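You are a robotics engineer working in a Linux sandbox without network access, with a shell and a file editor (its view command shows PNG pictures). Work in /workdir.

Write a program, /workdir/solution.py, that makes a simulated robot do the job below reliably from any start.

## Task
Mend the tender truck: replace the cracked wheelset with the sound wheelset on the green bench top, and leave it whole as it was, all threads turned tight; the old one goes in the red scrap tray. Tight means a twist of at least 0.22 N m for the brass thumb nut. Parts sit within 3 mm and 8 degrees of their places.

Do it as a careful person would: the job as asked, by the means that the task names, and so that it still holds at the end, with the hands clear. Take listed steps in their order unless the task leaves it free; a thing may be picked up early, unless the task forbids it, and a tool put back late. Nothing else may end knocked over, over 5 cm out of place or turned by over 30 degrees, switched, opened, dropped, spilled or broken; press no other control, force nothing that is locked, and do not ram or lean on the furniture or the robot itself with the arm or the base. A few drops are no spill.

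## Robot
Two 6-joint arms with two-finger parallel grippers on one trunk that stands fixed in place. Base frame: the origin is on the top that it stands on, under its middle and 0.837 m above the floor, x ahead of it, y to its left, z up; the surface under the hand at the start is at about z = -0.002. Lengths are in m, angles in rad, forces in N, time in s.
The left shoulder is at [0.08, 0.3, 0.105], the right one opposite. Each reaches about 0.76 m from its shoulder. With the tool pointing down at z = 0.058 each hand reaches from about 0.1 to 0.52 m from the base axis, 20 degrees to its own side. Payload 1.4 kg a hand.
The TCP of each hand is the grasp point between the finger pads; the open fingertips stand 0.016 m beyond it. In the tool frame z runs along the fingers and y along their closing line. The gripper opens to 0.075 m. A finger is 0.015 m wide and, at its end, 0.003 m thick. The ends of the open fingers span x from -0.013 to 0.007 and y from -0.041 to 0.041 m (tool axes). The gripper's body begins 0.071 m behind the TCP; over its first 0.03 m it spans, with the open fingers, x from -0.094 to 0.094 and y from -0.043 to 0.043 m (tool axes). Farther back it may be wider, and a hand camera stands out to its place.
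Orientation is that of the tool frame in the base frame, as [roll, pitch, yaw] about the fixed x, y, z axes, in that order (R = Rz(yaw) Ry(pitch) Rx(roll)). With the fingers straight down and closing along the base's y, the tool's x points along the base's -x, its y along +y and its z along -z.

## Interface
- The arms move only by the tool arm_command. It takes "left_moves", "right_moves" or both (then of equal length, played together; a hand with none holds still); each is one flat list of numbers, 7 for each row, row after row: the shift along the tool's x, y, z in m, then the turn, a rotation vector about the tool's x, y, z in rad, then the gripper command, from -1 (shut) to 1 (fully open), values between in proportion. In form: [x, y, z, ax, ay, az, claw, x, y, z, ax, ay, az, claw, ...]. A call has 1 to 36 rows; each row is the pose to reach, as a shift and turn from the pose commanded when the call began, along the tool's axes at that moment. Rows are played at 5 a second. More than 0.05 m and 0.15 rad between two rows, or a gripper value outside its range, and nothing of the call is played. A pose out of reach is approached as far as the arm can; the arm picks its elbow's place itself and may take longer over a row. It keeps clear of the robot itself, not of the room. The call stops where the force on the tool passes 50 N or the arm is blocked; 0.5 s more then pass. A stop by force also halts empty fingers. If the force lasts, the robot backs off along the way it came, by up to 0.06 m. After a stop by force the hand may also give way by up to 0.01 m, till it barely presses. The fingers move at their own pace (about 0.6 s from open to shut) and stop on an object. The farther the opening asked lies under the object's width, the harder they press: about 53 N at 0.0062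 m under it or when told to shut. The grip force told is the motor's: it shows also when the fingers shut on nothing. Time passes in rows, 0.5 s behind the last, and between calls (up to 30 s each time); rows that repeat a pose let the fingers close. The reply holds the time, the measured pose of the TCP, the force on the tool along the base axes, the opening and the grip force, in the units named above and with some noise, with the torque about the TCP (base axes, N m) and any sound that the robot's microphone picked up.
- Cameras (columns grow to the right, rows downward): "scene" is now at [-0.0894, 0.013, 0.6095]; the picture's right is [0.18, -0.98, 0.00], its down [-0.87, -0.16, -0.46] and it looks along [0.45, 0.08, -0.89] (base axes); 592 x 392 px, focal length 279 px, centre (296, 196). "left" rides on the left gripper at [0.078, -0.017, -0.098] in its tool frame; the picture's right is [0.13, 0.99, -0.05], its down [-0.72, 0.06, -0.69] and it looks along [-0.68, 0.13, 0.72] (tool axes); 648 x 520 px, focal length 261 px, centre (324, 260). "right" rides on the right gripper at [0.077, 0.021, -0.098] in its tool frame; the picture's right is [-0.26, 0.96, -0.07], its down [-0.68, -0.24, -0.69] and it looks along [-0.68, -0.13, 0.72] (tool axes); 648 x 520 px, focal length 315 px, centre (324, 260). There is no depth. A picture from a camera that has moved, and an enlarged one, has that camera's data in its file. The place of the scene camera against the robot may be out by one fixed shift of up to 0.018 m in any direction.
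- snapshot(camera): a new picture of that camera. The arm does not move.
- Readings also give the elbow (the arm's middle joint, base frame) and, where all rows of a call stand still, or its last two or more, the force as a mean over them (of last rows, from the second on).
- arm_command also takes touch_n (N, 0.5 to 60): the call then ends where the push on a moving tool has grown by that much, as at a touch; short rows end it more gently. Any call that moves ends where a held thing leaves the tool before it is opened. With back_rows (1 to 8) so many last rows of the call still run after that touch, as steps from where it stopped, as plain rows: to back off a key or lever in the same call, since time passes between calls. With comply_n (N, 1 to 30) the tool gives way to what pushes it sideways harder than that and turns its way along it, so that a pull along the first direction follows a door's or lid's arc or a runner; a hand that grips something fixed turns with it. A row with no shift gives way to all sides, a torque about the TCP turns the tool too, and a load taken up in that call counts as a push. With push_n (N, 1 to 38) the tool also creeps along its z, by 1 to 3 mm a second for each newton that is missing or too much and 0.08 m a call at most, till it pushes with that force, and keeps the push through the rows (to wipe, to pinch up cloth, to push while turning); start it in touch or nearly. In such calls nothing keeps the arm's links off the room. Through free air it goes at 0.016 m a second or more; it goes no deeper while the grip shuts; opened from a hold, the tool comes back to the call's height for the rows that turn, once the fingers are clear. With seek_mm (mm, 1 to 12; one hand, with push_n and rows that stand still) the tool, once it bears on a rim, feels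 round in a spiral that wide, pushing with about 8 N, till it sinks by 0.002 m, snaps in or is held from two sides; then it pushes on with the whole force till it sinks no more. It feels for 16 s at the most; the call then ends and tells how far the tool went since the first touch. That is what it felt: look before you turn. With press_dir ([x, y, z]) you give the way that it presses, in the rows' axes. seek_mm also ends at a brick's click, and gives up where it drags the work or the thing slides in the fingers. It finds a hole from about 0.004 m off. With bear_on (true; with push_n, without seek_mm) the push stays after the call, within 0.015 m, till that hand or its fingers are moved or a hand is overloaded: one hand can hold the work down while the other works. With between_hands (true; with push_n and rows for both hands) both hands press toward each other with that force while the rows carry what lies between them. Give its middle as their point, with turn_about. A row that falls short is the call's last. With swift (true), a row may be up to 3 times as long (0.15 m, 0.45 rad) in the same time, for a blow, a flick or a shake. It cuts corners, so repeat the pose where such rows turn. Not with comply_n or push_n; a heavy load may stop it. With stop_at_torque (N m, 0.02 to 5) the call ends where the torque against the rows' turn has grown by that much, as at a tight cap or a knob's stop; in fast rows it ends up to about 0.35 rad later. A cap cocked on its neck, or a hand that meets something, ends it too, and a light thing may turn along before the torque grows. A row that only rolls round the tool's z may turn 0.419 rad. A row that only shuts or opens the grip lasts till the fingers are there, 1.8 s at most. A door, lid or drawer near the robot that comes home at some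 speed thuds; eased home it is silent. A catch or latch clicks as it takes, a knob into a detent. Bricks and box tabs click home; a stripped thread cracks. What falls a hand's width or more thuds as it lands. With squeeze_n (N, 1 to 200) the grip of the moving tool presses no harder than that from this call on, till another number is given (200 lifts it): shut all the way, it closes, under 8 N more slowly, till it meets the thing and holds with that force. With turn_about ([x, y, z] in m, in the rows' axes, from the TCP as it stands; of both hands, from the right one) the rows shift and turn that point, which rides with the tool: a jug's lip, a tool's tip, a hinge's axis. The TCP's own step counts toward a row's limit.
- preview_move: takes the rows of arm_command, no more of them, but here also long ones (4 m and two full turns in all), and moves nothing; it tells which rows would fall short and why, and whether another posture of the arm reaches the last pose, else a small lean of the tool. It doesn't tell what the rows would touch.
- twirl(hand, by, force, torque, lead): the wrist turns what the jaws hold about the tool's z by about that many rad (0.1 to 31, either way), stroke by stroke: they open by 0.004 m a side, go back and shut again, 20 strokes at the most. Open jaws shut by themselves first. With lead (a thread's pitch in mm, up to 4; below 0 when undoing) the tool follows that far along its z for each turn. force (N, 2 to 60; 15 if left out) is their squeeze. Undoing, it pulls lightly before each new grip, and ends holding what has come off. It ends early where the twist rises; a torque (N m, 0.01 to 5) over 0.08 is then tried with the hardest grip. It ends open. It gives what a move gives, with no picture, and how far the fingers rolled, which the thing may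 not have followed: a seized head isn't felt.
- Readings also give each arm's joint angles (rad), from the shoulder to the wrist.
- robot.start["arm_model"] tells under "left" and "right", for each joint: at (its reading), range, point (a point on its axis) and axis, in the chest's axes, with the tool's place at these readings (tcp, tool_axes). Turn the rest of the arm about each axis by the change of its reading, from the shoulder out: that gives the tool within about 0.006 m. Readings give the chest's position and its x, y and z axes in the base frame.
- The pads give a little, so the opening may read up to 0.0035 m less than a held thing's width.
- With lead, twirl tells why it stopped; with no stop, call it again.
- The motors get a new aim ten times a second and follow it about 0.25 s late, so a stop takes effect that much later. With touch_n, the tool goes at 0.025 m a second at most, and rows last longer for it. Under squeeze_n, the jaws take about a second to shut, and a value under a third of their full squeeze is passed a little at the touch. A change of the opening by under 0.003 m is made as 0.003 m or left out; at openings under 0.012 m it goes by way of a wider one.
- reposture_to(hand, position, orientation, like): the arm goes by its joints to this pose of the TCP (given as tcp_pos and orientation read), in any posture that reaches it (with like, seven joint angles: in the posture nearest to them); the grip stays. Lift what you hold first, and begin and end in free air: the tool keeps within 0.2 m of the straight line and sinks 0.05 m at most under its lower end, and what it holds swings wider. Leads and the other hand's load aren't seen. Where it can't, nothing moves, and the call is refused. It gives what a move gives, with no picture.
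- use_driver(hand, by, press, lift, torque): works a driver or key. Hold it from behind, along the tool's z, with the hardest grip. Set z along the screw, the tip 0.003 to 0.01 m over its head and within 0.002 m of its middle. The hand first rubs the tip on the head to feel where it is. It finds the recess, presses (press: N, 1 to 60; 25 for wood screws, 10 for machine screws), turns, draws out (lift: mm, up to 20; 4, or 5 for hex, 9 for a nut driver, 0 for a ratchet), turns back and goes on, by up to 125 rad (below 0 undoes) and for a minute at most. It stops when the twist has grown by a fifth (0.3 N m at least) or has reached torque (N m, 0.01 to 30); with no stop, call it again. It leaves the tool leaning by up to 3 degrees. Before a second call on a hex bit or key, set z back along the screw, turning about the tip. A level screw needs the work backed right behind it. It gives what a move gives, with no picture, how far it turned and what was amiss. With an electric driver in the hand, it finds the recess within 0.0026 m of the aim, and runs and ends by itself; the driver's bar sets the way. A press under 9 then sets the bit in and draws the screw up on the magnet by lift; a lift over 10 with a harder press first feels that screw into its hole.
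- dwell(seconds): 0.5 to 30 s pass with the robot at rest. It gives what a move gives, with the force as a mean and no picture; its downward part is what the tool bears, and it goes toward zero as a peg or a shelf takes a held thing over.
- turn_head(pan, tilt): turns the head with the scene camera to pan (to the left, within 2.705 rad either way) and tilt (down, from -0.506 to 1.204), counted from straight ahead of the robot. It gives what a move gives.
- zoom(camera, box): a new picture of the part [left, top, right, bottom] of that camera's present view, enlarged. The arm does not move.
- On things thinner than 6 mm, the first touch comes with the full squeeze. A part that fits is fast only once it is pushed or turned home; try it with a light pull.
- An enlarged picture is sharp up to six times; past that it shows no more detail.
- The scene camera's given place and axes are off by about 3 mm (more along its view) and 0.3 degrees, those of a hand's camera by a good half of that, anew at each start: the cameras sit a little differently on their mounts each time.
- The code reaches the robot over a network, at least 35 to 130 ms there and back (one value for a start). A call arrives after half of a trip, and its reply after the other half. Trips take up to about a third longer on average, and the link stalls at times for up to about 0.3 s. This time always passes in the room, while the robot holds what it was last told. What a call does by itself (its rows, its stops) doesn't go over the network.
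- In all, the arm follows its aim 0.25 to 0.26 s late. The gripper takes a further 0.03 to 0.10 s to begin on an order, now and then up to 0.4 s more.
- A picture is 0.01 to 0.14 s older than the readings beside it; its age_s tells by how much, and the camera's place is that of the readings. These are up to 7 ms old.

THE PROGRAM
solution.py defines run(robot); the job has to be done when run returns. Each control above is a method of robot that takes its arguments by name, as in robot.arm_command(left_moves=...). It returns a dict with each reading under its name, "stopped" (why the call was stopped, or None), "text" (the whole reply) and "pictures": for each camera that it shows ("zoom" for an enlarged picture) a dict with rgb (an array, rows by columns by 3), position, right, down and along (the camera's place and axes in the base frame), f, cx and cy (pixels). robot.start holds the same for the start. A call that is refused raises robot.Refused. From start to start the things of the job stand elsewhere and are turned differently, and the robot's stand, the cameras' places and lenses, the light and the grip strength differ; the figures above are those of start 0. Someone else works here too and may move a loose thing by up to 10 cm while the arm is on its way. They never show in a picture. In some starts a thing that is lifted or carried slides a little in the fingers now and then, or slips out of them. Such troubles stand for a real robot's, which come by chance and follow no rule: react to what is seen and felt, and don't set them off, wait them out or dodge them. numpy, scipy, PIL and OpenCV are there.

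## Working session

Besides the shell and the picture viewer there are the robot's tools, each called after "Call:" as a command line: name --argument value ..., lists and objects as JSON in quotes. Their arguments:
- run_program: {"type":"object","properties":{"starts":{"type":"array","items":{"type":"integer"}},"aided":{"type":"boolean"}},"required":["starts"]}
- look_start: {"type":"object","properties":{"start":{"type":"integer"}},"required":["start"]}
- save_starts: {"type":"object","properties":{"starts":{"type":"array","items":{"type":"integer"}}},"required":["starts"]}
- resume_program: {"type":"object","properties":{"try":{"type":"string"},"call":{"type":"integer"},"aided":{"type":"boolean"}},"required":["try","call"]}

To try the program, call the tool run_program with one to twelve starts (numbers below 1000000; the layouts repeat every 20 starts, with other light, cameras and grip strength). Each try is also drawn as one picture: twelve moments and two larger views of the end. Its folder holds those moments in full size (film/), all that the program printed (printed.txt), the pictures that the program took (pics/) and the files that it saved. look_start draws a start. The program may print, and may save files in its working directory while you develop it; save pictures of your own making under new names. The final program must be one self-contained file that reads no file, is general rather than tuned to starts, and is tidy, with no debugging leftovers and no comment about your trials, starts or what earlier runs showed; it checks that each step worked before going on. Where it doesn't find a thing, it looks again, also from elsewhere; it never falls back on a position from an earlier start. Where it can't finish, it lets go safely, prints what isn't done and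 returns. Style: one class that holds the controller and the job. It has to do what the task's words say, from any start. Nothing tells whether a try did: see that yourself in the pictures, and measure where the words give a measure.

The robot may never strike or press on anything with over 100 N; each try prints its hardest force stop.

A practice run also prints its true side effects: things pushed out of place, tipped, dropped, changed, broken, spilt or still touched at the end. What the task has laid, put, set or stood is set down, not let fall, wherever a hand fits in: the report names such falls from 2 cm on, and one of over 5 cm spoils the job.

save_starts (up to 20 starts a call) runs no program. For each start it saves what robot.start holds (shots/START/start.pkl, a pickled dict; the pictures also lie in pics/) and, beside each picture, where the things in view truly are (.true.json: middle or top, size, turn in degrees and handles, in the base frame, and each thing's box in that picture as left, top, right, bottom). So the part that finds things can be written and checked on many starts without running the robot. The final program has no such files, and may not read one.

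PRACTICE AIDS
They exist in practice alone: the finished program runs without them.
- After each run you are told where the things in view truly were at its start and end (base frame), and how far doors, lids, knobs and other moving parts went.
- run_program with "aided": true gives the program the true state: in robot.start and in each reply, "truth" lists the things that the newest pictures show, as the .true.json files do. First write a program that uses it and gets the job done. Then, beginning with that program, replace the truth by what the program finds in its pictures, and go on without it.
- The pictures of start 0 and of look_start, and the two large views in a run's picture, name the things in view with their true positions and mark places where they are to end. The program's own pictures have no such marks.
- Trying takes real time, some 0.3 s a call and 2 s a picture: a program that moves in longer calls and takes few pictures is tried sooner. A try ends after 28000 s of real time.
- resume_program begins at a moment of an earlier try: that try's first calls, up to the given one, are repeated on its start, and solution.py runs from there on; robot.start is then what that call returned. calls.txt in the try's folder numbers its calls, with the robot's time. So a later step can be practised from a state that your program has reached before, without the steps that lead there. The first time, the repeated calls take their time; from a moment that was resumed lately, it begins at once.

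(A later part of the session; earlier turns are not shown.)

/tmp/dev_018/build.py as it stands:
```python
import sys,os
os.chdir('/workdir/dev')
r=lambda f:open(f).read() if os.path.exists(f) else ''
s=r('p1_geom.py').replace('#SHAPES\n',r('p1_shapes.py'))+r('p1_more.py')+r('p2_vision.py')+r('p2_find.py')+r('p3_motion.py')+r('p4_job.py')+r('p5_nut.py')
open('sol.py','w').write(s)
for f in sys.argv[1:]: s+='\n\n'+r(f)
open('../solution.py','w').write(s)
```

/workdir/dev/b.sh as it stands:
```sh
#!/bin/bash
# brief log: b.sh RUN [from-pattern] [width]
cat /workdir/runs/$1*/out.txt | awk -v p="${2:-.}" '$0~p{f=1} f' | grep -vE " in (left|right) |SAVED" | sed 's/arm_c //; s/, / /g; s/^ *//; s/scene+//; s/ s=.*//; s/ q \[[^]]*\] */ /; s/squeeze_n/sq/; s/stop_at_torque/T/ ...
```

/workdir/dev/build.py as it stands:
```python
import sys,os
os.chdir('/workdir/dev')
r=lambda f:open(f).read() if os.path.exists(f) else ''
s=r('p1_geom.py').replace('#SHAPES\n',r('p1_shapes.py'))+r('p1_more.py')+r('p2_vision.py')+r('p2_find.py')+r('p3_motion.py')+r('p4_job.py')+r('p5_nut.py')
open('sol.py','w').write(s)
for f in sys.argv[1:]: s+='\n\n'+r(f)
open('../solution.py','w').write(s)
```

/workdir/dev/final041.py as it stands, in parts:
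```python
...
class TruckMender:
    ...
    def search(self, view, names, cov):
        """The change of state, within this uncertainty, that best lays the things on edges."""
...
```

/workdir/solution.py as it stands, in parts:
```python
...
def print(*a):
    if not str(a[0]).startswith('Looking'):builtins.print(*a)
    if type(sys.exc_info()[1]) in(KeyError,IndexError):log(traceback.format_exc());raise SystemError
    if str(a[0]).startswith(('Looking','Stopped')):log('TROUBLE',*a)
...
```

Call:
run_program --starts '[1000,1001,1004,1011,1012,1013,1014,1015,1016,1017,1018,1019]'

```text
start 1000: the program ran to its end; ended at 1009 s after 937 calls; force stops 0; side effects: none; picture: runs/044_start1000/film.png
truly, at the start (base frame, m): sound wheelset middle [0.315, 0.077, 0.052], turned -94.0 degrees; sound wheelset middle [0.167, -0.179, 0.029], turned -68.0 degrees; maple keeper plate middle [0.311, 0.019, 0.063], turned -94.0 degrees; brass thumb nut middle [0.311, 0.019, 0.075], turned -94.0 degrees; cracked wheelset middle [0.307, -0.039, 0.052], turned -94.0 degrees; red scrap tray top [0.318, 0.274, 0.002], turned -96.0 degrees; round smokebox front middle [0.36, -0.318, 0.024], turned -81.0 degrees; red scrap tray middle [0.318, 0.274, 0.012], turned -96.0 degrees; tender truck leaflet middle [0.534, 0.057, 0.16], turned -91.0 degrees; notched wheelset holder middle [0.167, -0.179, 0.016], turned -68.0 degrees; walnut tender truck middle [0.311, 0.019, 0.042], turned -94.0 degrees; brass bell middle [0.102, -0.492, 0.028], turned -85.0 degrees; tall oak dome middle [0.107, -0.549, 0.033], turned -85.0 degrees; banded locomotive boiler middle [0.327, -0.677, 0.061], turned -115.0 degrees; long dowel-hole holder middle [0.11, -0.575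, 0.008], turned -85.0 degrees; locomotive boiler leaflet middle [0.57, -0.686, 0.16], turned -94.0 degrees
truly, at the end (base frame, m): sound wheelset middle [0.315, 0.076, 0.052], turned -94.0 degrees; sound wheelset middle [0.306, -0.039, 0.052], turned -94.0 degrees; maple keeper plate middle [0.311, 0.019, 0.063], turned -94.0 degrees; brass thumb nut middle [0.311, 0.019, 0.075], turned -136.0 degrees; cracked wheelset middle [0.321, 0.276, 0.029], turned 54.0 degrees; red scrap tray top [0.318, 0.274, 0.002], turned -96.0 degrees; round smokebox front middle [0.36, -0.318, 0.024], turned -81.0 degrees; red scrap tray middle [0.318, 0.274, 0.012], turned -96.0 degrees; notched wheelset holder middle [0.167, -0.179, 0.016], turned -68.0 degrees; tall oak dome middle [0.107, -0.549, 0.033], turned -85.0 degrees; walnut tender truck middle [0.311, 0.019, 0.042], turned -94.0 degrees; long dowel-hole holder middle [0.11, -0.575, 0.008], turned -85.0 degrees; red headlamp middle [0.112, -0.607, 0.027], turned 6.0 degrees; tender truck leaflet middle [0.534, 0.057, 0.16], turned -91.0 degrees; banded locomotive boiler middle [0.327, -0.677, 0.061], turned -115.0 degrees
The truck is mended, and the cracked wheelset lies in the scrap tray.

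start 1001: the program ran to its end; ended at 806 s after 945 calls; force stops 0; side effects: none; picture: runs/044_start1001/film.png
truly, at the start (base frame, m): sound wheelset middle [0.285, 0.011, 0.046], turned -92.0 degrees; sound wheelset middle [0.177, -0.231, 0.024], turned -71.0 degrees; maple keeper plate middle [0.283, -0.043, 0.055], turned -92.0 degrees; brass thumb nut middle [0.283, -0.043, 0.067], turned -92.0 degrees; cracked wheelset middle [0.281, -0.096, 0.046], turned -92.0 degrees; red scrap tray top [0.294, 0.16, -0.001], turned -93.0 degrees; tender truck leaflet middle [0.499, -0.14, 0.122], turned -93.0 degrees; round smokebox front middle [0.288, -0.427, 0.016], turned -80.0 degrees; red scrap tray middle [0.294, 0.16, 0.008], turned -93.0 degrees; notched wheelset holder middle [0.178, -0.231, 0.012], turned -71.0 degrees; walnut tender truck middle [0.283, -0.043, 0.036], turned -92.0 degrees; brass bell middle [0.161, -0.466, 0.02], turned -92.0 degrees; tall oak dome middle [0.159, -0.517, 0.024], turned -92.0 degrees; long dowel-hole holder middle [0.158, -0.539, 0.003], turned -92.0 degrees; red headlamp middle [0.157, -0.568, 0.019], turned -2.0 degrees; banded locomotive boiler middle [0.284, -0.655, 0.047], turned -92.0 degrees
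truly, at the end (base frame, m): sound wheelset middle [0.286, 0.011, 0.046], turned -93.0 degrees; sound wheelset middle [0.282, -0.096, 0.046], turned -92.0 degrees; maple keeper plate middle [0.284, -0.042, 0.055], turned -92.0 degrees; brass thumb nut middle [0.284, -0.042, 0.067], turned 96.0 degrees; cracked wheelset middle [0.29, 0.156, 0.024], turned -93.0 degrees; red scrap tray top [0.294, 0.16, -0.001], turned -93.0 degrees; notched wheelset holder middle [0.178, -0.231, 0.012], turned -71.0 degrees; round smokebox front middle [0.288, -0.427, 0.016], turned -80.0 degrees; red scrap tray middle [0.294, 0.16, 0.008], turned -93.0 degrees; brass bell middle [0.161, -0.466, 0.02], turned -92.0 degrees; tall oak dome middle [0.159, -0.517, 0.024], turned -92.0 degrees; tender truck leaflet middle [0.499, -0.14, 0.122], turned -93.0 degrees; walnut tender truck middle [0.284, -0.042, 0.036], turned -92.0 degrees; long dowel-hole holder middle [0.158, -0.539, 0.003], turned -92.0 degrees; banded locomotive boiler middle [0.284, -0.655, 0.047], turned -92.0 degrees
The truck is mended, and the cracked wheelset lies in the scrap tray.

start 1004: the program ran to its end; ended at 902 s after 911 calls; force stops 0; side effects: none; picture: runs/044_start1004/film.png
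truly, at the start (base frame, m): sound wheelset middle [0.253, 0.028, 0.047], turned -89.0 degrees; sound wheelset middle [0.219, -0.216, 0.025], turned 72.0 degrees; maple keeper plate middle [0.254, -0.026, 0.056], turned -89.0 degrees; brass thumb nut middle [0.254, -0.026, 0.068], turned -89.0 degrees; cracked wheelset middle [0.255, -0.079, 0.047], turned -89.0 degrees; red scrap tray top [0.234, 0.202, 0.0], turned -79.0 degrees; round smokebox front middle [0.296, -0.343, 0.018], turned -64.0 degrees; notched wheelset holder middle [0.219, -0.216, 0.013], turned -108.0 degrees; red scrap tray middle [0.234, 0.202, 0.008], turned -79.0 degrees; long dowel-hole holder middle [0.187, -0.488, 0.005], turned -70.0 degrees; tender truck leaflet middle [0.464, -0.092, 0.12], turned -90.0 degrees; walnut tender truck middle [0.254, -0.026, 0.038], turned -89.0 degrees; banded locomotive boiler middle [0.331, -0.614, 0.049], turned -96.0 degrees; locomotive boiler leaflet middle [0.542, -0.632, 0.12], turned -89.0 degrees
truly, at the end (base frame, m): sound wheelset middle [0.252, 0.028, 0.047], turned -90.0 degrees; sound wheelset middle [0.256, -0.078, 0.047], turned 91.0 degrees; maple keeper plate middle [0.254, -0.025, 0.056], turned -90.0 degrees; brass thumb nut middle [0.254, -0.025, 0.068], turned 170.0 degrees; cracked wheelset middle [0.235, 0.198, 0.025], turned -78.0 degrees; round smokebox front middle [0.296, -0.343, 0.018], turned -64.0 degrees; notched wheelset holder middle [0.219, -0.216, 0.013], turned -108.0 degrees; red scrap tray middle [0.234, 0.202, 0.008], turned -79.0 degrees; tall oak dome middle [0.179, -0.467, 0.026], turned -70.0 degrees; long dowel-hole holder middle [0.187, -0.488, 0.005], turned -70.0 degrees; red headlamp middle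 [0.197, -0.516, 0.021], turned 20.0 degrees; tender truck leaflet middle [0.464, -0.092, 0.12], turned -90.0 degrees; banded locomotive boiler middle [0.331, -0.614, 0.049], turned -96.0 degrees; walnut tender truck middle [0.254, -0.025, 0.038], turned -89.0 degrees; locomotive boiler leaflet middle [0.542, -0.632, 0.12], turned -89.0 degrees
The truck is mended, and the cracked wheelset lies in the scrap tray.

start 1011: the program ran to its end; ended at 769 s after 807 calls; force stops 0; side effects: none; picture: runs/044_start1011/film.png
truly, at the start (base frame, m): sound wheelset middle [0.27, 0.025, 0.045], turned -84.0 degrees; sound wheelset middle [0.298, -0.22, 0.023], turned -122.0 degrees; maple keeper plate middle [0.275, -0.028, 0.054], turned -84.0 degrees; brass thumb nut middle [0.275, -0.028, 0.066], turned -84.0 degrees; cracked wheelset middle [0.28, -0.081, 0.045], turned -84.0 degrees; red scrap tray top [0.256, 0.199, -0.002], turned -93.0 degrees; round smokebox front middle [0.365, -0.351, 0.018], turned -43.0 degrees; notched wheelset holder middle [0.297, -0.22, 0.011], turned -122.0 degrees; red scrap tray middle [0.256, 0.199, 0.006], turned -93.0 degrees; brass bell middle [0.206, -0.495, 0.022], turned -100.0 degrees; tender truck leaflet middle [0.511, -0.02, 0.123], turned -91.0 degrees; walnut tender truck middle [0.275, -0.028, 0.035], turned -84.0 degrees; tall oak dome middle [0.197, -0.548, 0.026], turned -100.0 degrees; banded locomotive boiler middle [0.362, -0.647, 0.052], turned -84.0 degrees; long dowel-hole holder middle [0.193, -0.572, 0.003], turned -100.0 degrees; locomotive boiler leaflet middle [0.575, -0.614, 0.123], turned -70.0 degrees
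truly, at the end (base frame, m): sound wheelset middle [0.271, 0.025, 0.045], turned -85.0 degrees; sound wheelset middle [0.28, -0.081, 0.045], turned -85.0 degrees; maple keeper plate middle [0.275, -0.028, 0.054], turned -84.0 degrees; brass thumb nut middle [0.275, -0.028, 0.066], turned 85.0 degrees; cracked wheelset middle [0.256, 0.216, 0.023], turned -93.0 degrees; red scrap tray top [0.256, 0.199, -0.002], turned -93.0 degrees; round smokebox front middle [0.365, -0.351, 0.018], turned -43.0 degrees; notched wheelset holder middle [0.298, -0.22, 0.011], turned -122.0 degrees; red scrap tray middle [0.256, 0.199, 0.006], turned -93.0 degrees; brass bell middle [0.206, -0.495, 0.022], turned -100.0 degrees; tall oak dome middle [0.197, -0.548, 0.026], turned -100.0 degrees; long dowel-hole holder middle [0.193, -0.572, 0.003], turned -100.0 degrees; walnut tender truck middle [0.275, -0.028, 0.035], turned -84.0 degrees; banded locomotive boiler middle [0.362, -0.647, 0.052], turned -84.0 degrees; tender truck leaflet middle [0.511, -0.02, 0.123], turned -91.0 degrees; locomotive boiler leaflet middle [0.575, -0.614, 0.123], turned -70.0 degrees
The truck is mended, and the cracked wheelset lies in the scrap tray.

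start 1012: the program ran to its end; ended at 718 s after 806 calls; force stops 0; side effects: none; picture: runs/044_start1012/film.png
truly, at the start (base frame, m): sound wheelset middle [0.313, 0.075, 0.047], turned -88.0 degrees; sound wheelset middle [0.361, -0.212, 0.023], turned 100.0 degrees; maple keeper plate middle [0.315, 0.018, 0.057], turned -88.0 degrees; brass thumb nut middle [0.315, 0.018, 0.07], turned -88.0 degrees; cracked wheelset middle [0.318, -0.04, 0.047], turned -88.0 degrees; red scrap tray top [0.303, 0.245, -0.004], turned -88.0 degrees; notched wheelset holder middle [0.361, -0.213, 0.01], turned -80.0 degrees; round smokebox front middle [0.442, -0.395, 0.016], turned -140.0 degrees; red scrap tray middle [0.303, 0.245, 0.005], turned -88.0 degrees; tender truck leaflet middle [0.543, 0.053, 0.13], turned -85.0 degrees; tall oak dome middle [0.227, -0.512, 0.023], turned -105.0 degrees; walnut tender truck middle [0.315, 0.018, 0.037], turned -88.0 degrees; long dowel-hole holder middle [0.221, -0.536, 0.001], turned -105.0 degrees; banded locomotive boiler middle [0.393, -0.622, 0.048], turned -76.0 degrees; red headlamp middle [0.213, -0.567, 0.018], turned -15.0 degrees; locomotive boiler leaflet middle [0.653, -0.653, 0.13], turned -88.0 degrees
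truly, at the end (base frame, m): sound wheelset middle [0.313, 0.075, 0.047], turned -87.0 degrees; sound wheelset middle [0.318, -0.04, 0.047], turned 92.0 degrees; maple keeper plate middle [0.315, 0.017, 0.057], turned -88.0 degrees; brass thumb nut middle [0.315, 0.017, 0.07], turned -161.0 degrees; cracked wheelset middle [0.301, 0.258, 0.023], turned -58.0 degrees; red scrap tray top [0.303, 0.245, -0.004], turned -88.0 degrees; red scrap tray middle [0.303, 0.245, 0.005], turned -88.0 degrees; brass bell middle [0.242, -0.457, 0.019], turned -105.0 degrees; notched wheelset holder middle [0.361, -0.213, 0.01], turned -80.0 degrees; round smokebox front middle [0.442, -0.395, 0.016], turned -140.0 degrees; tall oak dome middle [0.227, -0.512, 0.023], turned -105.0 degrees; long dowel-hole holder middle [0.221, -0.536, 0.001], turned -105.0 degrees; red headlamp middle [0.213, -0.567, 0.018], turned -15.0 degrees; walnut tender truck middle [0.315, 0.017, 0.037], turned -88.0 degrees; banded locomotive boiler middle [0.393, -0.622, 0.048], turned -76.0 degrees; tender truck leaflet middle [0.543, 0.053, 0.13], turned -85.0 degrees
The truck is mended, and the cracked wheelset lies in the scrap tray.

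start 1013: the program ran to its end; ended at 835 s after 759 calls; force stops 0; side effects: none; picture: runs/044_start1013/film.png
truly, at the start (base frame, m): sound wheelset middle [0.207, -0.032, 0.051], turned -93.0 degrees; sound wheelset middle [0.253, -0.319, 0.028], turned -63.0 degrees; maple keeper plate middle [0.204, -0.09, 0.062], turned -93.0 degrees; brass thumb nut middle [0.204, -0.09, 0.075], turned -93.0 degrees; cracked wheelset middle [0.2, -0.148, 0.051], turned -93.0 degrees; red scrap tray top [0.223, 0.16, 0.001], turned -81.0 degrees; notched wheelset holder middle [0.254, -0.319, 0.015], turned -63.0 degrees; round smokebox front middle [0.285, -0.446, 0.023], turned -85.0 degrees; tender truck leaflet middle [0.464, -0.151, 0.154], turned -96.0 degrees; red scrap tray middle [0.223, 0.16, 0.011], turned -81.0 degrees; walnut tender truck middle [0.204, -0.09, 0.041], turned -93.0 degrees; brass bell middle [0.038, -0.618, 0.028], turned -99.0 degrees
truly, at the end (base frame, m): sound wheelset middle [0.208, -0.032, 0.051], turned -94.0 degrees; sound wheelset middle [0.2, -0.148, 0.051], turned 86.0 degrees; maple keeper plate middle [0.204, -0.09, 0.062], turned -93.0 degrees; brass thumb nut middle [0.204, -0.09, 0.075], turned -48.0 degrees; cracked wheelset middle [0.23, 0.16, 0.028], turned -51.0 degrees; notched wheelset holder middle [0.253, -0.319, 0.015], turned -63.0 degrees; round smokebox front middle [0.285, -0.446, 0.023], turned -85.0 degrees; red scrap tray middle [0.223, 0.16, 0.011], turned -81.0 degrees; tender truck leaflet middle [0.464, -0.151, 0.154], turned -96.0 degrees; walnut tender truck middle [0.204, -0.09, 0.041], turned -93.0 degrees; brass bell middle [0.038, -0.618, 0.028], turned -99.0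 degrees; tall oak dome middle [0.029, -0.676, 0.033], turned -99.0 degrees
The truck is mended, and the cracked wheelset lies in the scrap tray.

start 1014: the program ran to its end; ended at 853 s after 838 calls; force stops 0; side effects: none; picture: runs/044_start1014/film.png
truly, at the start (base frame, m): sound wheelset middle [0.353, 0.058, 0.051], turned -95.0 degrees; sound wheelset middle [0.24, -0.174, 0.028], turned -60.0 degrees; maple keeper plate middle [0.348, 0.001, 0.061], turned -95.0 degrees; brass thumb nut middle [0.348, 0.001, 0.074], turned -95.0 degrees; cracked wheelset middle [0.342, -0.056, 0.051], turned -95.0 degrees; red scrap tray top [0.381, 0.236, 0.002], turned -103.0 degrees; red scrap tray middle [0.381, 0.236, 0.012], turned -103.0 degrees; round smokebox front middle [0.395, -0.454, 0.024], turned -78.0 degrees; notched wheelset holder middle [0.24, -0.175, 0.015], turned -60.0 degrees; tender truck leaflet middle [0.597, 0.11, 0.136], turned -104.0 degrees; tall oak dome middle [0.255, -0.518, 0.033], turned -124.0 degrees; long dowel-hole holder middle [0.241, -0.539, 0.007], turned -124.0 degrees; walnut tender truck middle [0.348, 0.001, 0.041], turned -95.0 degrees; red headlamp middle [0.222, -0.566, 0.027], turned -34.0 degrees; banded locomotive boiler middle [0.317, -0.708, 0.062], turned -111.0 degrees; locomotive boiler leaflet middle [0.587, -0.7, 0.136], turned -95.0 degrees
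truly, at the end (base frame, m): sound wheelset middle [0.354, 0.057, 0.051], turned -95.0 degrees; sound wheelset middle [0.342, -0.056, 0.051], turned -95.0 degrees; maple keeper plate middle [0.348, 0.001, 0.061], turned -95.0 degrees; brass thumb nut middle [0.348, 0.001, 0.074], turned 100.0 degrees; cracked wheelset middle [0.389, 0.236, 0.029], turned -73.0 degrees; brass bell middle [0.287, -0.469, 0.028], turned -124.0 degrees; notched wheelset holder middle [0.24, -0.175, 0.015], turned -60.0 degrees; red scrap tray middle [0.381, 0.236, 0.012], turned -103.0 degrees; round smokebox front middle [0.395, -0.454, 0.024], turned -78.0 degrees; tall oak dome middle [0.255, -0.518, 0.033], turned -124.0 degrees; long dowel-hole holder middle [0.241, -0.539, 0.007], turned -124.0 degrees; red headlamp middle [0.222, -0.566, 0.027], turned -34.0 degrees; walnut tender truck middle [0.348, 0.001, 0.041], turned -95.0 degrees; tender truck leaflet middle [0.597, 0.11, 0.136], turned -104.0 degrees; banded locomotive boiler middle [0.317, -0.708, 0.062], turned -111.0 degrees
The truck is mended, and the cracked wheelset lies in the scrap tray.

start 1015: the program ran to its end; ended at 757 s after 834 calls; force stops 0; side effects: none; picture: runs/044_start1015/film.png
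truly, at the start (base frame, m): sound wheelset middle [0.247, 0.075, 0.043], turned -91.0 degrees; sound wheelset middle [0.291, -0.199, 0.022], turned 93.0 degrees; maple keeper plate middle [0.247, 0.022, 0.052], turned -91.0 degrees; brass thumb nut middle [0.247, 0.022, 0.064], turned -91.0 degrees; cracked wheelset middle [0.246, -0.03, 0.043], turned -91.0 degrees; red scrap tray top [0.237, 0.249, -0.003], turned -87.0 degrees; round smokebox front middle [0.366, -0.337, 0.017], turned -35.0 degrees; notched wheelset holder middle [0.291, -0.199, 0.01], turned -87.0 degrees; red scrap tray middle [0.237, 0.249, 0.006], turned -87.0 degrees; tender truck leaflet middle [0.479, 0.049, 0.119], turned -89.0 degrees; walnut tender truck middle [0.247, 0.022, 0.034], turned -91.0 degrees; banded locomotive boiler middle [0.267, -0.548, 0.051], turned -90.0 degrees; brass bell middle [0.127, -0.428, 0.021], turned -104.0 degrees; locomotive boiler leaflet middle [0.518, -0.595, 0.119], turned -91.0 degrees; tall oak dome middle [0.115, -0.477, 0.025], turned -104.0 degrees; long dowel-hole holder middle [0.11, -0.498, 0.002], turned -104.0 degrees
truly, at the end (base frame, m): sound wheelset middle [0.247, 0.075, 0.043], turned -91.0 degrees; sound wheelset middle [0.245, -0.03, 0.043], turned 89.0 degrees; maple keeper plate middle [0.247, 0.023, 0.052], turned -90.0 degrees; brass thumb nut middle [0.246, 0.023, 0.064], turned 21.0 degrees; cracked wheelset middle [0.231, 0.254, 0.022], turned -57.0 degrees; red scrap tray top [0.237, 0.249, -0.003], turned -87.0 degrees; red scrap tray middle [0.237, 0.249, 0.006], turned -87.0 degrees; round smokebox front middle [0.366, -0.337, 0.017], turned -35.0 degrees; notched wheelset holder middle [0.291, -0.199, 0.01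], turned -87.0 degrees; brass bell middle [0.127, -0.428, 0.021], turned -104.0 degrees; tall oak dome middle [0.115, -0.477, 0.025], turned -104.0 degrees; banded locomotive boiler middle [0.267, -0.548, 0.051], turned -90.0 degrees; long dowel-hole holder middle [0.11, -0.498, 0.002], turned -104.0 degrees; red headlamp middle [0.103, -0.525, 0.02], turned -13.0 degrees; walnut tender truck middle [0.246, 0.023, 0.034], turned -91.0 degrees; tender truck leaflet middle [0.479, 0.049, 0.119], turned -89.0 degrees
The truck is mended, and the cracked wheelset lies in the scrap tray.

start 1016: the program ran to its end; ended at 765 s after 792 calls; force stops 0; side effects: none; picture: runs/044_start1016/film.png
truly, at the start (base frame, m): sound wheelset middle [0.279, 0.011, 0.05], turned -86.0 degrees; sound wheelset middle [0.164, -0.164, 0.027], turned -50.0 degrees; maple keeper plate middle [0.284, -0.046, 0.06], turned -86.0 degrees; brass thumb nut middle [0.284, -0.046, 0.072], turned -86.0 degrees; cracked wheelset middle [0.288, -0.103, 0.05], turned -86.0 degrees; red scrap tray top [0.235, 0.198, 0.0], turned -77.0 degrees; round smokebox front middle [0.367, -0.396, 0.02], turned -36.0 degrees; red scrap tray middle [0.235, 0.198, 0.008], turned -77.0 degrees; notched wheelset holder middle [0.164, -0.164, 0.014], turned -50.0 degrees; walnut tender truck middle [0.284, -0.046, 0.04], turned -86.0 degrees; tender truck leaflet middle [0.528, 0.025, 0.139], turned -86.0 degrees; long dowel-hole holder middle [0.193, -0.636, 0.005], turned -113.0 degrees; banded locomotive boiler middle [0.4, -0.728, 0.053], turned -102.0 degrees
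truly, at the end (base frame, m): sound wheelset middle [0.278, 0.011, 0.05], turned -86.0 degrees; sound wheelset middle [0.288, -0.103, 0.05], turned -86.0 degrees; maple keeper plate middle [0.283, -0.046, 0.06], turned -86.0 degrees; brass thumb nut middle [0.283, -0.046, 0.072], turned 168.0 degrees; cracked wheelset middle [0.238, 0.195, 0.026], turned -76.0 degrees; red scrap tray top [0.235, 0.198, 0.0], turned -77.0 degrees; round smokebox front middle [0.367, -0.396, 0.02], turned -36.0 degrees; red scrap tray middle [0.235, 0.198, 0.008], turned -77.0 degrees; notched wheelset holder middle [0.164, -0.164, 0.014], turned -50.0 degrees; brass bell middle [0.226, -0.562, 0.023], turned -113.0 degrees; walnut tender truck middle [0.283, -0.046, 0.04], turned -86.0 degrees; long dowel-hole holder middle [0.193, -0.636, 0.005], turned -113.0 degrees; red headlamp middle [0.181, -0.665, 0.022], turned -24.0 degrees; tender truck leaflet middle [0.528, 0.025, 0.139], turned -86.0 degrees; banded locomotive boiler middle [0.4, -0.728, 0.053], turned -102.0 degrees
The truck is mended, and the cracked wheelset lies in the scrap tray.

start 1017: the program ran to its end; ended at 883 s after 874 calls; force stops 0; side effects: none; picture: runs/044_start1017/film.png
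truly, at the start (base frame, m): sound wheelset middle [0.333, -0.036, 0.048], turned -90.0 degrees; sound wheelset middle [0.346, -0.336, 0.025], turned -61.0 degrees; maple keeper plate middle [0.333, -0.093, 0.058], turned -90.0 degrees; brass thumb nut middle [0.333, -0.093, 0.071], turned -90.0 degrees; cracked wheelset middle [0.332, -0.15, 0.048], turned -90.0 degrees; red scrap tray top [0.332, 0.148, -0.001], turned -89.0 degrees; notched wheelset holder middle [0.346, -0.335, 0.013], turned -61.0 degrees; round smokebox front middle [0.419, -0.433, 0.019], turned -36.0 degrees; red scrap tray middle [0.332, 0.148, 0.009], turned -89.0 degrees; tender truck leaflet middle [0.599, -0.198, 0.129], turned -84.0 degrees; walnut tender truck middle [0.333, -0.093, 0.039], turned -90.0 degrees; brass bell middle [0.195, -0.557, 0.022], turned -83.0 degrees; tall oak dome middle [0.202, -0.614, 0.026], turned -83.0 degrees; long dowel-hole holder middle [0.205, -0.639, 0.003], turned -83.0 degrees; red headlamp middle [0.209, -0.672, 0.021], turned 7.0 degrees; banded locomotive boiler middle [0.349, -0.724, 0.051], turned -99.0 degrees
truly, at the end (base frame, m): sound wheelset middle [0.333, -0.036, 0.048], turned -91.0 degrees; sound wheelset middle [0.332, -0.149, 0.048], turned 90.0 degrees; maple keeper plate middle [0.333, -0.093, 0.058], turned -90.0 degrees; brass thumb nut middle [0.333, -0.093, 0.071], turned -108.0 degrees; cracked wheelset middle [0.334, 0.141, 0.026], turned -89.0 degrees; red scrap tray top [0.332, 0.148, -0.001], turned -89.0 degrees; notched wheelset holder middle [0.346, -0.335, 0.013], turned -61.0 degrees; round smokebox front middle [0.419, -0.433, 0.019], turned -36.0 degrees; red scrap tray middle [0.332, 0.148, 0.009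], turned -89.0 degrees; walnut tender truck middle [0.333, -0.093, 0.039], turned -90.0 degrees; tender truck leaflet middle [0.599, -0.198, 0.129], turned -84.0 degrees; long dowel-hole holder middle [0.205, -0.639, 0.003], turned -83.0 degrees; banded locomotive boiler middle [0.349, -0.724, 0.051], turned -99.0 degrees
The truck is mended, and the cracked wheelset lies in the scrap tray.

start 1018: the program ran to its end; ended at 869 s after 916 calls; force stops 0; side effects: none; picture: runs/044_start1018/film.png
truly, at the start (base frame, m): sound wheelset middle [0.334, 0.063, 0.053], turned -84.0 degrees; sound wheelset middle [0.265, -0.187, 0.029], turned -56.0 degrees; maple keeper plate middle [0.341, 0.006, 0.063], turned -84.0 degrees; brass thumb nut middle [0.341, 0.006, 0.076], turned -84.0 degrees; cracked wheelset middle [0.347, -0.052, 0.053], turned -84.0 degrees; red scrap tray top [0.309, 0.253, 0.002], turned -88.0 degrees; red scrap tray middle [0.309, 0.253, 0.012], turned -88.0 degrees; round smokebox front middle [0.484, -0.383, 0.022], turned -33.0 degrees; notched wheelset holder middle [0.265, -0.188, 0.016], turned -56.0 degrees; tender truck leaflet middle [0.585, 0.088, 0.131], turned -71.0 degrees; tall oak dome middle [0.26, -0.525, 0.03], turned -68.0 degrees; long dowel-hole holder middle [0.27, -0.549, 0.007], turned -68.0 degrees; walnut tender truck middle [0.341, 0.006, 0.043], turned -84.0 degrees; red headlamp middle [0.282, -0.579, 0.025], turned 22.0 degrees; banded locomotive boiler middle [0.484, -0.641, 0.056], turned -86.0 degrees
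truly, at the end (base frame, m): sound wheelset middle [0.334, 0.062, 0.052], turned -84.0 degrees; sound wheelset middle [0.346, -0.052, 0.052], turned 96.0 degrees; maple keeper plate middle [0.341, 0.006, 0.063], turned -84.0 degrees; brass thumb nut middle [0.341, 0.005, 0.076], turned -141.0 degrees; cracked wheelset middle [0.308, 0.267, 0.03], turned -59.0 degrees; red scrap tray middle [0.309, 0.253, 0.012], turned -88.0 degrees; notched wheelset holder middle [0.265, -0.187, 0.016], turned -56.0 degrees; brass bell middle [0.239, -0.471, 0.026], turned -68.0 degrees; tall oak dome middle [0.26, -0.525, 0.03], turned -68.0 degrees; round smokebox front middle [0.484, -0.383, 0.022], turned -33.0 degrees; long dowel-hole holder middle [0.27, -0.549, 0.007], turned -68.0 degrees; red headlamp middle [0.282, -0.579, 0.025], turned 22.0 degrees; walnut tender truck middle [0.341, 0.005, 0.043], turned -84.0 degrees; tender truck leaflet middle [0.585, 0.088, 0.131], turned -71.0 degrees; banded locomotive boiler middle [0.484, -0.641, 0.056], turned -86.0 degrees
The truck is mended, and the cracked wheelset lies in the scrap tray.

start 1019: the program ran to its end; ended at 778 s after 830 calls; force stops 0; side effects: none; picture: runs/044_start1019/film.png
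truly, at the start (base frame, m): sound wheelset middle [0.321, -0.006, 0.044], turned -91.0 degrees; sound wheelset middle [0.169, -0.19, 0.021], turned -72.0 degrees; maple keeper plate middle [0.32, -0.061, 0.054], turned -91.0 degrees; brass thumb nut middle [0.32, -0.061, 0.066], turned -91.0 degrees; cracked wheelset middle [0.319, -0.117, 0.044], turned -91.0 degrees; red scrap tray top [0.299, 0.175, -0.005], turned -91.0 degrees; round smokebox front middle [0.359, -0.454, 0.015], turned -47.0 degrees; red scrap tray middle [0.299, 0.175, 0.004], turned -91.0 degrees; tender truck leaflet middle [0.592, -0.163, 0.114], turned -92.0 degrees; walnut tender truck middle [0.32, -0.061, 0.034], turned -91.0 degrees; notched wheelset holder middle [0.169, -0.191, 0.009], turned -72.0 degrees; brass bell middle [0.213, -0.562, 0.018], turned -111.0 degrees; tall oak dome middle [0.193, -0.613, 0.022], turned -111.0 degrees; long dowel-hole holder middle [0.184, -0.636, 0.0], turned -111.0 degrees
truly, at the end (base frame, m): sound wheelset middle [0.32, -0.005, 0.044], turned -92.0 degrees; sound wheelset middle [0.319, -0.117, 0.044], turned -91.0 degrees; maple keeper plate middle [0.32, -0.061, 0.054], turned -91.0 degrees; brass thumb nut middle [0.32, -0.061, 0.066], turned -42.0 degrees; cracked wheelset middle [0.303, 0.169, 0.021], turned -90.0 degrees; red scrap tray top [0.299, 0.175, -0.005], turned -91.0 degrees; notched wheelset holder middle [0.169, -0.191, 0.009], turned -72.0 degrees; round smokebox front middle [0.359, -0.454, 0.015], turned -47.0 degrees; red scrap tray middle [0.299, 0.175, 0.004], turned -91.0 degrees; walnut tender truck middle [0.32, -0.061, 0.034], turned -91.0 degrees; tender truck leaflet middle [0.592, -0.163, 0.114],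 turned -92.0 degrees; long dowel-hole holder middle [0.184, -0.636, 0.0], turned -111.0 degrees
The truck is mended, and the cracked wheelset lies in the scrap tray.
```

```bash
cd /workdir/dev; python3 build.py; cmp final041.py ../solution.py && echo restored; python3 sm.py 044
cat > forces.py <<'E'
import sys,glob,re,numpy as np
for d in sorted(glob.glob('/workdir/runs/%s*'%sys.argv[1])):
    rows=[];step=''
    for l in open(d+'/out.txt'):
        if l.startswith('STEP'):step='>'.join(l.split()[1:])
        m=re.search(r' F \[([^\]]*)\]',l)
        if m:
            F=np.array(eval(m[1]));rows.append((np.linalg.norm(F),l.split()[0],step,F))
    rows.sort(key=lambda r:-r[0])
    print(d[-9:],'median %.1f'%np.median([r[0] for r in rows]),' '.join('%.0f@%s(%s)'%r[:3] for r in rows[:6]))
E
python3 forces.py 044; python3 forces.py 042
```

```text
restored
start1000 |und@19 |nut>be@140 |kee>be@263 |cra>tr@327 |spa>tr@380 |kee>tr@446 TROUBLE@516(keeper is not where) ->None |kee>tr@519 LEFT@604 TROUBLE@604(keeper has slipped out) ->None |kee>tr@606 TROUBLE@626(hand could move the) ->None |kee>tr@627 |nut>tr@671 |tig@769 |cen@887 real 1699 s
start1001 |und@19 |nut>be@149 |kee>be@284 LEFT@335 TROUBLE@335(keeper has slipped out) ->truck |kee>be@337 |cra>tr@400 |spa>tr@459 |kee>tr@510 LEFT@586 TROUBLE@586(keeper has slipped out) ->None |kee>tr@588 |nut>tr@692 |tig@821 |cen@936 real 1426 s
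start1004 |und@19 |nut>be@146 |kee>be@279 |cra>tr@346 |spa>tr@404 |kee>tr@467 |nut>tr@569 slide@671[0.1,0.0,3.1,-2.4,-2.2,0.0] |tig@688 |cen@815 real 1423 s
start1011 |und@19 |nut>be@128 |kee>be@268 |cra>tr@334 |spa>tr@394 |kee>tr@452 |nut>tr@554 |tig@677 |cen@798 real 1237 s
start1012 |und@19 |nut>be@140 |kee>be@270 |cra>tr@334 |spa>tr@387 |kee>tr@469 |nut>tr@570 |tig@682 |cen@797 real 1331 s
start1013 |und@19 |nut>be@146 |kee>be@274 |cra>tr@336 |spa>tr@383 |kee>tr@444 |nut>tr@513 |tig@563 |cen@684 real 1350 s
start1014 |und@19 |nut>be@149 |kee>be@256 TROUBLE@298(keeper is not where) |kee>be@298 ->bench |kee>be@314 |cra>tr@314 |spa>tr@366 |kee>tr@449 |nut>tr@545 |tig@665 |cen@792 real 1342 s
start1015 |und@19 |nut>be@149 |kee>be@287 |cra>tr@359 |spa>tr@417 |kee>tr@494 |nut>tr@597 |tig@713 |cen@825 real 1339 s
start1016 |und@19 |nut>be@149 |kee>be@267 |cra>tr@330 |spa>tr@393 |kee>tr@461 |nut>tr@560 |tig@644 |cen@783 real 1339 s
start1017 |und@19 |nut>be@149 LEFT@245 HEARD@245 TROUBLE@245(nut has slipped out) ->None |nut>be@247 |kee>be@247 |cra>tr@321 |spa>tr@386 |kee>tr@458 LEFT@522 TROUBLE@522(keeper has slipped out) |kee>be@522 TROUBLE@533(keeper is not where) ->None |kee>tr@536 |nut>tr@623 |tig@706 |cen@821 real 1476 s
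start1018 |und@19 |nut>be@149 |kee>be@253 |cra>tr@315 |spa>tr@371 |kee>tr@453 TROUBLE@521(keeper is not where) ->None |kee>tr@524 |nut>tr@631 |tig@752 |cen@873 real 1516 s
start1019 |und@19 |nut>be@149 |kee>be@275 |cra>tr@341 |spa>tr@410 |kee>tr@470 |nut>tr@568 |tig@700 |cen@821 real 1303 s
start1000 median 2.1 9@86(undo) 9@110(undo) 9@624(keeper>truck) 9@56(undo) 9@44(undo) 9@38(undo)
start1001 median 2.0 10@15() 8@50(undo) 8@134(undo) 7@80(undo) 7@146(undo) 7@130(undo)
start1004 median 1.9 10@379(cracked>tray) 7@139(undo) 7@113(undo) 7@376(cracked>tray) 7@107(undo) 7@119(undo)
start1011 median 2.1 8@15() 8@693(tighten) 7@699(tighten) 7@248(nut>bench) 7@660(nut>truck) 6@112(undo)
start1012 median 2.1 9@65(undo) 8@77(undo) 8@257(nut>bench) 8@59(undo) 8@137(undo) 7@71(undo)
start1013 median 1.9 10@377(cracked>tray) 10@379(cracked>tray) 8@597(tighten) 7@576(tighten) 6@89(undo) 6@588(tighten)
start1014 median 2.6 10@714(tighten) 10@119(undo) 10@349(cracked>tray) 9@86(undo) 9@113(undo) 9@288(keeper>bench)
start1015 median 2.1 11@686(nut>truck) 9@750(tighten) 9@744(tighten) 8@786(tighten) 7@689(nut>truck) 7@765(tighten)
start1016 median 2.1 11@378(cracked>tray) 11@371(cracked>tray) 9@365(cracked>tray) 7@119(undo) 6@264(nut>bench) 6@675(tighten)
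start1017 median 2.0 8@788(tighten) 8@725(tighten) 8@758(tighten) 7@315(keeper>bench) 7@746(tighten) 7@146(undo)
start1018 median 2.5 10@107(undo) 10@822(tighten) 10@62(undo) 10@113(undo) 9@771(tighten) 9@74(undo)
start1019 median 2.0 10@385(cracked>tray) 10@379(cracked>tray) 10@395(cracked>tray) 9@392(cracked>tray) 7@748(tighten) 7@713(tighten)
start1000 median 2.2 9@102(undo) 9@45(undo) 9@84(undo) 8@116(undo) 8@442(spare>truck) 8@126(undo)
start1004 median 1.8 9@396(cracked>tray) 8@105(undo) 7@118(undo) 7@111(undo) 7@99(undo) 6@761(tighten)
start1008 median 1.9 8@128(undo) 8@386(cracked>tray) 7@152(undo) 7@441(spare>truck) 7@80(undo) 7@480(spare>truck)
start1011 median 1.9 8@703(tighten) 8@138(undo) 8@132(undo) 7@276(nut>bench) 7@384(cracked>tray) 7@697(tighten)
```

```bash
cd /workdir/dev; ./b.sh 044_start1004 "STEP centre" 190 | grep -v "^fit" | head -70; cd /workdir; sed -n '876,880p' runs/041_start1004/calls.txt; cat > solution.py <<'E'
def run(robot):
    print([l for l in robot.start["text"].split("\n") if not l.startswith(("chest", "head")) and "elbow" not in l], robot.start["stopped"])
E
```

```text
STEP centre
spare [53.7 0.2 -5.6] [-0.0 -0.0 0.2]
sound [-54.1 3.2 -5.4] [-0.1 0.0 -0.1]
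818 810s r n25 aim[275.2 -330.1 184.2]  at [274.2 -330.1 184.4] F [0.9 0.4 -0.3] gap 40.0 0.0 
841 818s l n24 aim[218.1 31.1 119.7]  at [212.9 34.5 121.0] F [-0.7 2.0 -0.2] gap 27.2 0.1 
sound [-54.1 2.9 -5.4] [-0.0 0.0 -0.1]
844 822s l n2 aim[219.6 33.3 99.8]  at [215.1 32.3 104.3] F [-1.6 2.1 -0.3] gap 27.2 0.1 
sound [-54.1 2.9 -5.5] [-0.1 0.0 -0.1]
847 828s l n10 aim[221.1 33.9 80.5]  at [216.5 31.8 82.4] F [-0.7 -0.2 1.0] gap 27.2 0.0 
sound [-54.1 2.8 -5.5] [-0.1 0.0 -0.1]
850 834s l n9 aim[222.3 34.8 79.4]  at [218.4 33.1 79.8] F [-0.7 0.4 0.0] gap 27.2 0.1 
sound [-54.1 2.8 -5.5] [-0.1 0.0 -0.1]
853 840s l n9 aim[222.6 34.9 79.9]  at [218.3 33.2 81.4] F [-0.7 1.6 -0.2] gap 27.2 0.1 
sound [-54.1 2.8 -5.4] [-0.0 0.0 -0.1]
856 845s l n1 aim[222.6 34.9 79.9] {'sq': 10} at [218.2 33.2 81.4] F [-1.2 1.0 0.4] gap 12.7 14.3 
857 846s l n1 aim[222.6 34.9 79.9] {'sq': 200} at [218.2 33.2 81.4] F [-0.5 0.5 0.1] gap 28.7 0.0 
858 847s l n5 aim[223.6 34.7 104.9]  at [219.3 33.2 103.8] F [-0.4 1.5 -1.0] gap 28.7 0.0 
sound [-53.9 -2.2 -5.5] [-0.1 0.0 -0.3]
861 856s l n23 aim[269.1 324.6 183.4]  at [268.3 321.7 182.6] F [-1.0 -0.8 -1.3] gap 28.7 0.1 
885 865s l n24 aim[220.9 34.1 120.7]  at [217.5 35.1 122.1] F [-1.4 2.2 -1.3] gap 28.7 0.1 
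sound [-54.1 -2.2 -5.5] [0.0 -0.0 -0.3]
888 867s l n2 aim[220.0 33.3 99.9]  at [217.3 31.9 104.5] F [-0.4 0.1 1.0] gap 28.7 0.0 
sound [-54.0 -2.2 -5.5] [-0.1 0.0 -0.4]
891 873s l n10 aim[222.3 34.7 79.1]  at [217.9 33.2 79.8] F [0.7 -0.7 -0.3] gap 28.7 0.1 
sound [-54.0 -2.3 -5.4] [-0.0 0.0 -0.4]
894 878s l n9 aim[223.1 34.9 79.6]  at [218.9 33.6 80.0] F [-0.5 1.4 -0.8] gap 28.7 0.0 
sound [-54.0 -2.2 -5.4] [-0.1 0.0 -0.4]
897 884s l n9 aim[222.8 35.0 79.9]  at [219.1 32.5 81.1] F [-1.3 1.6 -0.7] gap 28.7 0.1 
sound [-54.0 -2.3 -5.4] [-0.0 0.0 -0.4]
900 889s l n1 aim[222.8 35.0 79.9] {'sq': 10} at [219.0 32.5 81.1] F [-1.0 0.7 -0.3] gap 12.8 10.4 
901 890s l n1 aim[222.8 35.0 79.9] {'sq': 200} at [219.1 32.5 81.1] F [-0.5 0.8 0.3] gap 27.8 0.1 
902 892s l n5 aim[223.7 34.8 104.9]  at [219.6 33.1 103.1] F [-0.3 0.1 -0.4] gap 27.8 0.0 
sound [-53.9 -1.7 -5.5] [-0.1 0.0 -0.5]
spare [53.7 0.2 -5.4] [0.1 0.0 0.1]
sound [-53.9 -1.7 -5.5] [-0.1 0.0 -0.5]
905 900s l n23 aim[269.2 324.5 183.5]  at [267.2 322.8 183.0] F [-3.8 -0.3 -3.7] gap 27.8 0.0 
real 1423 s
876 818.5 s preview_move
877 818.6 s preview_move
878 818.7 s preview_move
879 824.3 s arm_command
880 824.4 s zoom
```

Call:
resume_program --try "041_start1004" --call 882

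```text
start 1004: the program ran to its end; ended at 825 s after 0 calls; force stops 1, the hardest at 50 N; side effects: none; picture: runs/045_start1004/film.png
truly, at the start (base frame, m): sound wheelset middle [0.253, 0.028, 0.047], turned -89.0 degrees; sound wheelset middle [0.219, -0.216, 0.025], turned 72.0 degrees; maple keeper plate middle [0.254, -0.026, 0.056], turned -89.0 degrees; brass thumb nut middle [0.254, -0.026, 0.068], turned -89.0 degrees; cracked wheelset middle [0.255, -0.079, 0.047], turned -89.0 degrees; red scrap tray top [0.234, 0.202, 0.0], turned -79.0 degrees; round smokebox front middle [0.296, -0.343, 0.018], turned -64.0 degrees; notched wheelset holder middle [0.219, -0.216, 0.013], turned -108.0 degrees; red scrap tray middle [0.234, 0.202, 0.008], turned -79.0 degrees; long dowel-hole holder middle [0.187, -0.488, 0.005], turned -70.0 degrees; tender truck leaflet middle [0.464, -0.092, 0.12], turned -90.0 degrees; walnut tender truck middle [0.254, -0.026, 0.038], turned -89.0 degrees; banded locomotive boiler middle [0.331, -0.614, 0.049], turned -96.0 degrees; locomotive boiler leaflet middle [0.542, -0.632, 0.12], turned -89.0 degrees
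truly, at the end (base frame, m): sound wheelset middle [0.256, 0.027, 0.047], turned -89.0 degrees; sound wheelset middle [0.257, -0.079, 0.047], turned 92.0 degrees; maple keeper plate middle [0.178, -0.025, 0.001], turned -87.0 degrees; brass thumb nut middle [0.106, 0.09, 0.004], turned 153.0 degrees; cracked wheelset middle [0.237, 0.196, 0.025], turned -78.0 degrees; red scrap tray top [0.234, 0.202, 0.0], turned -79.0 degrees; walnut tender truck middle [0.255, -0.026, 0.038], turned -89.0 degrees; red scrap tray middle [0.234, 0.202, 0.008], turned -79.0 degrees; notched wheelset holder middle [0.219, -0.216, 0.013], turned -108.0 degrees; tender truck leaflet middle [0.464, -0.092, 0.12], turned -90.0 degrees; round smokebox front middle [0.296, -0.343, 0.018], turned -64.0 degrees
['time: 825.1', 'left_tcp_pos: [0.2368, 0.1521, 0.1258]', 'left_orientation: [-3.131, 0.016, 2.234]', 'left_ft_force: [0.8, -1.0, 0.8]', 'left_ft_torque: [0.05, 0.01, 0.01]', 'left_finger_gap: 0.0272', 'left_gripper_force: 0.0', 'left_joint angles: [0.721, -0.007, 0.0, 1.827, 1.307, 1.557, -0.187]', 'right_tcp_pos: [0.2007, -0.0057, 0.1212]', 'right_orientation: [-3.074, 0.066, 2.121]', 'right_ft_force: [0.2, -2.3, -1.0]', 'right_ft_torque: [0.01, -0.02, 0.01]', 'right_finger_gap: 0.04', 'right_gripper_force: 0.2', 'right_joint angles: [1.019, 0.204, 0.0, 1.606, 1.421, 1.6, 2.044]', "left joints allow a turn about the tool's z of: [0.0, -2.443]", 'stops so far: 1, the hardest at 50 N'] None
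```

Call:
resume_program --try "041_start1004" --call 35

```text
start 1004: the program ran to its end; ended at 60 s after 0 calls; force stops 1, the hardest at 50 N; side effects: the hand isn't clear of tt cracked; tt nut was turned back after it was tightened; picture: runs/046_start1004/film.png
truly, at the start (base frame, m): sound wheelset middle [0.253, 0.028, 0.047], turned -89.0 degrees; sound wheelset middle [0.219, -0.216, 0.025], turned 72.0 degrees; maple keeper plate middle [0.254, -0.026, 0.056], turned -89.0 degrees; brass thumb nut middle [0.254, -0.026, 0.068], turned -89.0 degrees; cracked wheelset middle [0.255, -0.079, 0.047], turned -89.0 degrees; red scrap tray top [0.234, 0.202, 0.0], turned -79.0 degrees; round smokebox front middle [0.296, -0.343, 0.018], turned -64.0 degrees; notched wheelset holder middle [0.219, -0.216, 0.013], turned -108.0 degrees; red scrap tray middle [0.234, 0.202, 0.008], turned -79.0 degrees; long dowel-hole holder middle [0.187, -0.488, 0.005], turned -70.0 degrees; tender truck leaflet middle [0.464, -0.092, 0.12], turned -90.0 degrees; walnut tender truck middle [0.254, -0.026, 0.038], turned -89.0 degrees; banded locomotive boiler middle [0.331, -0.614, 0.049], turned -96.0 degrees; locomotive boiler leaflet middle [0.542, -0.632, 0.12], turned -89.0 degrees
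truly, at the end (base frame, m): sound wheelset middle [0.255, 0.028, 0.047], turned -89.0 degrees; sound wheelset middle [0.219, -0.216, 0.025], turned 72.0 degrees; maple keeper plate middle [0.255, -0.026, 0.056], turned -89.0 degrees; brass thumb nut middle [0.255, -0.026, 0.069], turned 47.0 degrees; cracked wheelset middle [0.259, -0.079, 0.047], turned -89.0 degrees; red scrap tray top [0.234, 0.202, 0.0], turned -79.0 degrees; walnut tender truck middle [0.255, -0.026, 0.038], turned -89.0 degrees; notched wheelset holder middle [0.219, -0.216, 0.013], turned -108.0 degrees; tender truck leaflet middle [0.464, -0.092, 0.12], turned -90.0 degrees; red scrap tray middle [0.234, 0.202, 0.008], turned -79.0 degrees; round smokebox front middle [0.296, -0.343, 0.018], turned -64.0 degrees
['time: 60.4', 'left_tcp_pos: [0.2686, 0.3233, 0.1833]', 'left_orientation: [3.131, 0.109, -3.129]', 'left_ft_force: [0.5, -0.4, -0.3]', 'left_ft_torque: [0.01, 0.01, 0.0]', 'left_finger_gap: 0.075', 'left_gripper_force: 0.0', 'left_joint angles: [-0.094, -0.141, 0.0, 1.71, 1.464, 1.573, -0.08]', 'right_tcp_pos: [0.2583, -0.036, 0.0795]', 'right_orientation: [-3.079, 0.019, 2.915]', 'right_ft_force: [0.7, 0.1, 0.2]', 'right_ft_torque: [0.01, 0.01, -0.04]', 'right_finger_gap: 0.0398', 'right_gripper_force: 0.2', 'right_joint angles: [0.834, 0.353, 0.0, 1.588, 1.246, 1.618, 1.063]', "right joints allow a turn about the tool's z of: [0.873, -3.316]", 'stops so far: 1, the hardest at 50 N'] None
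```

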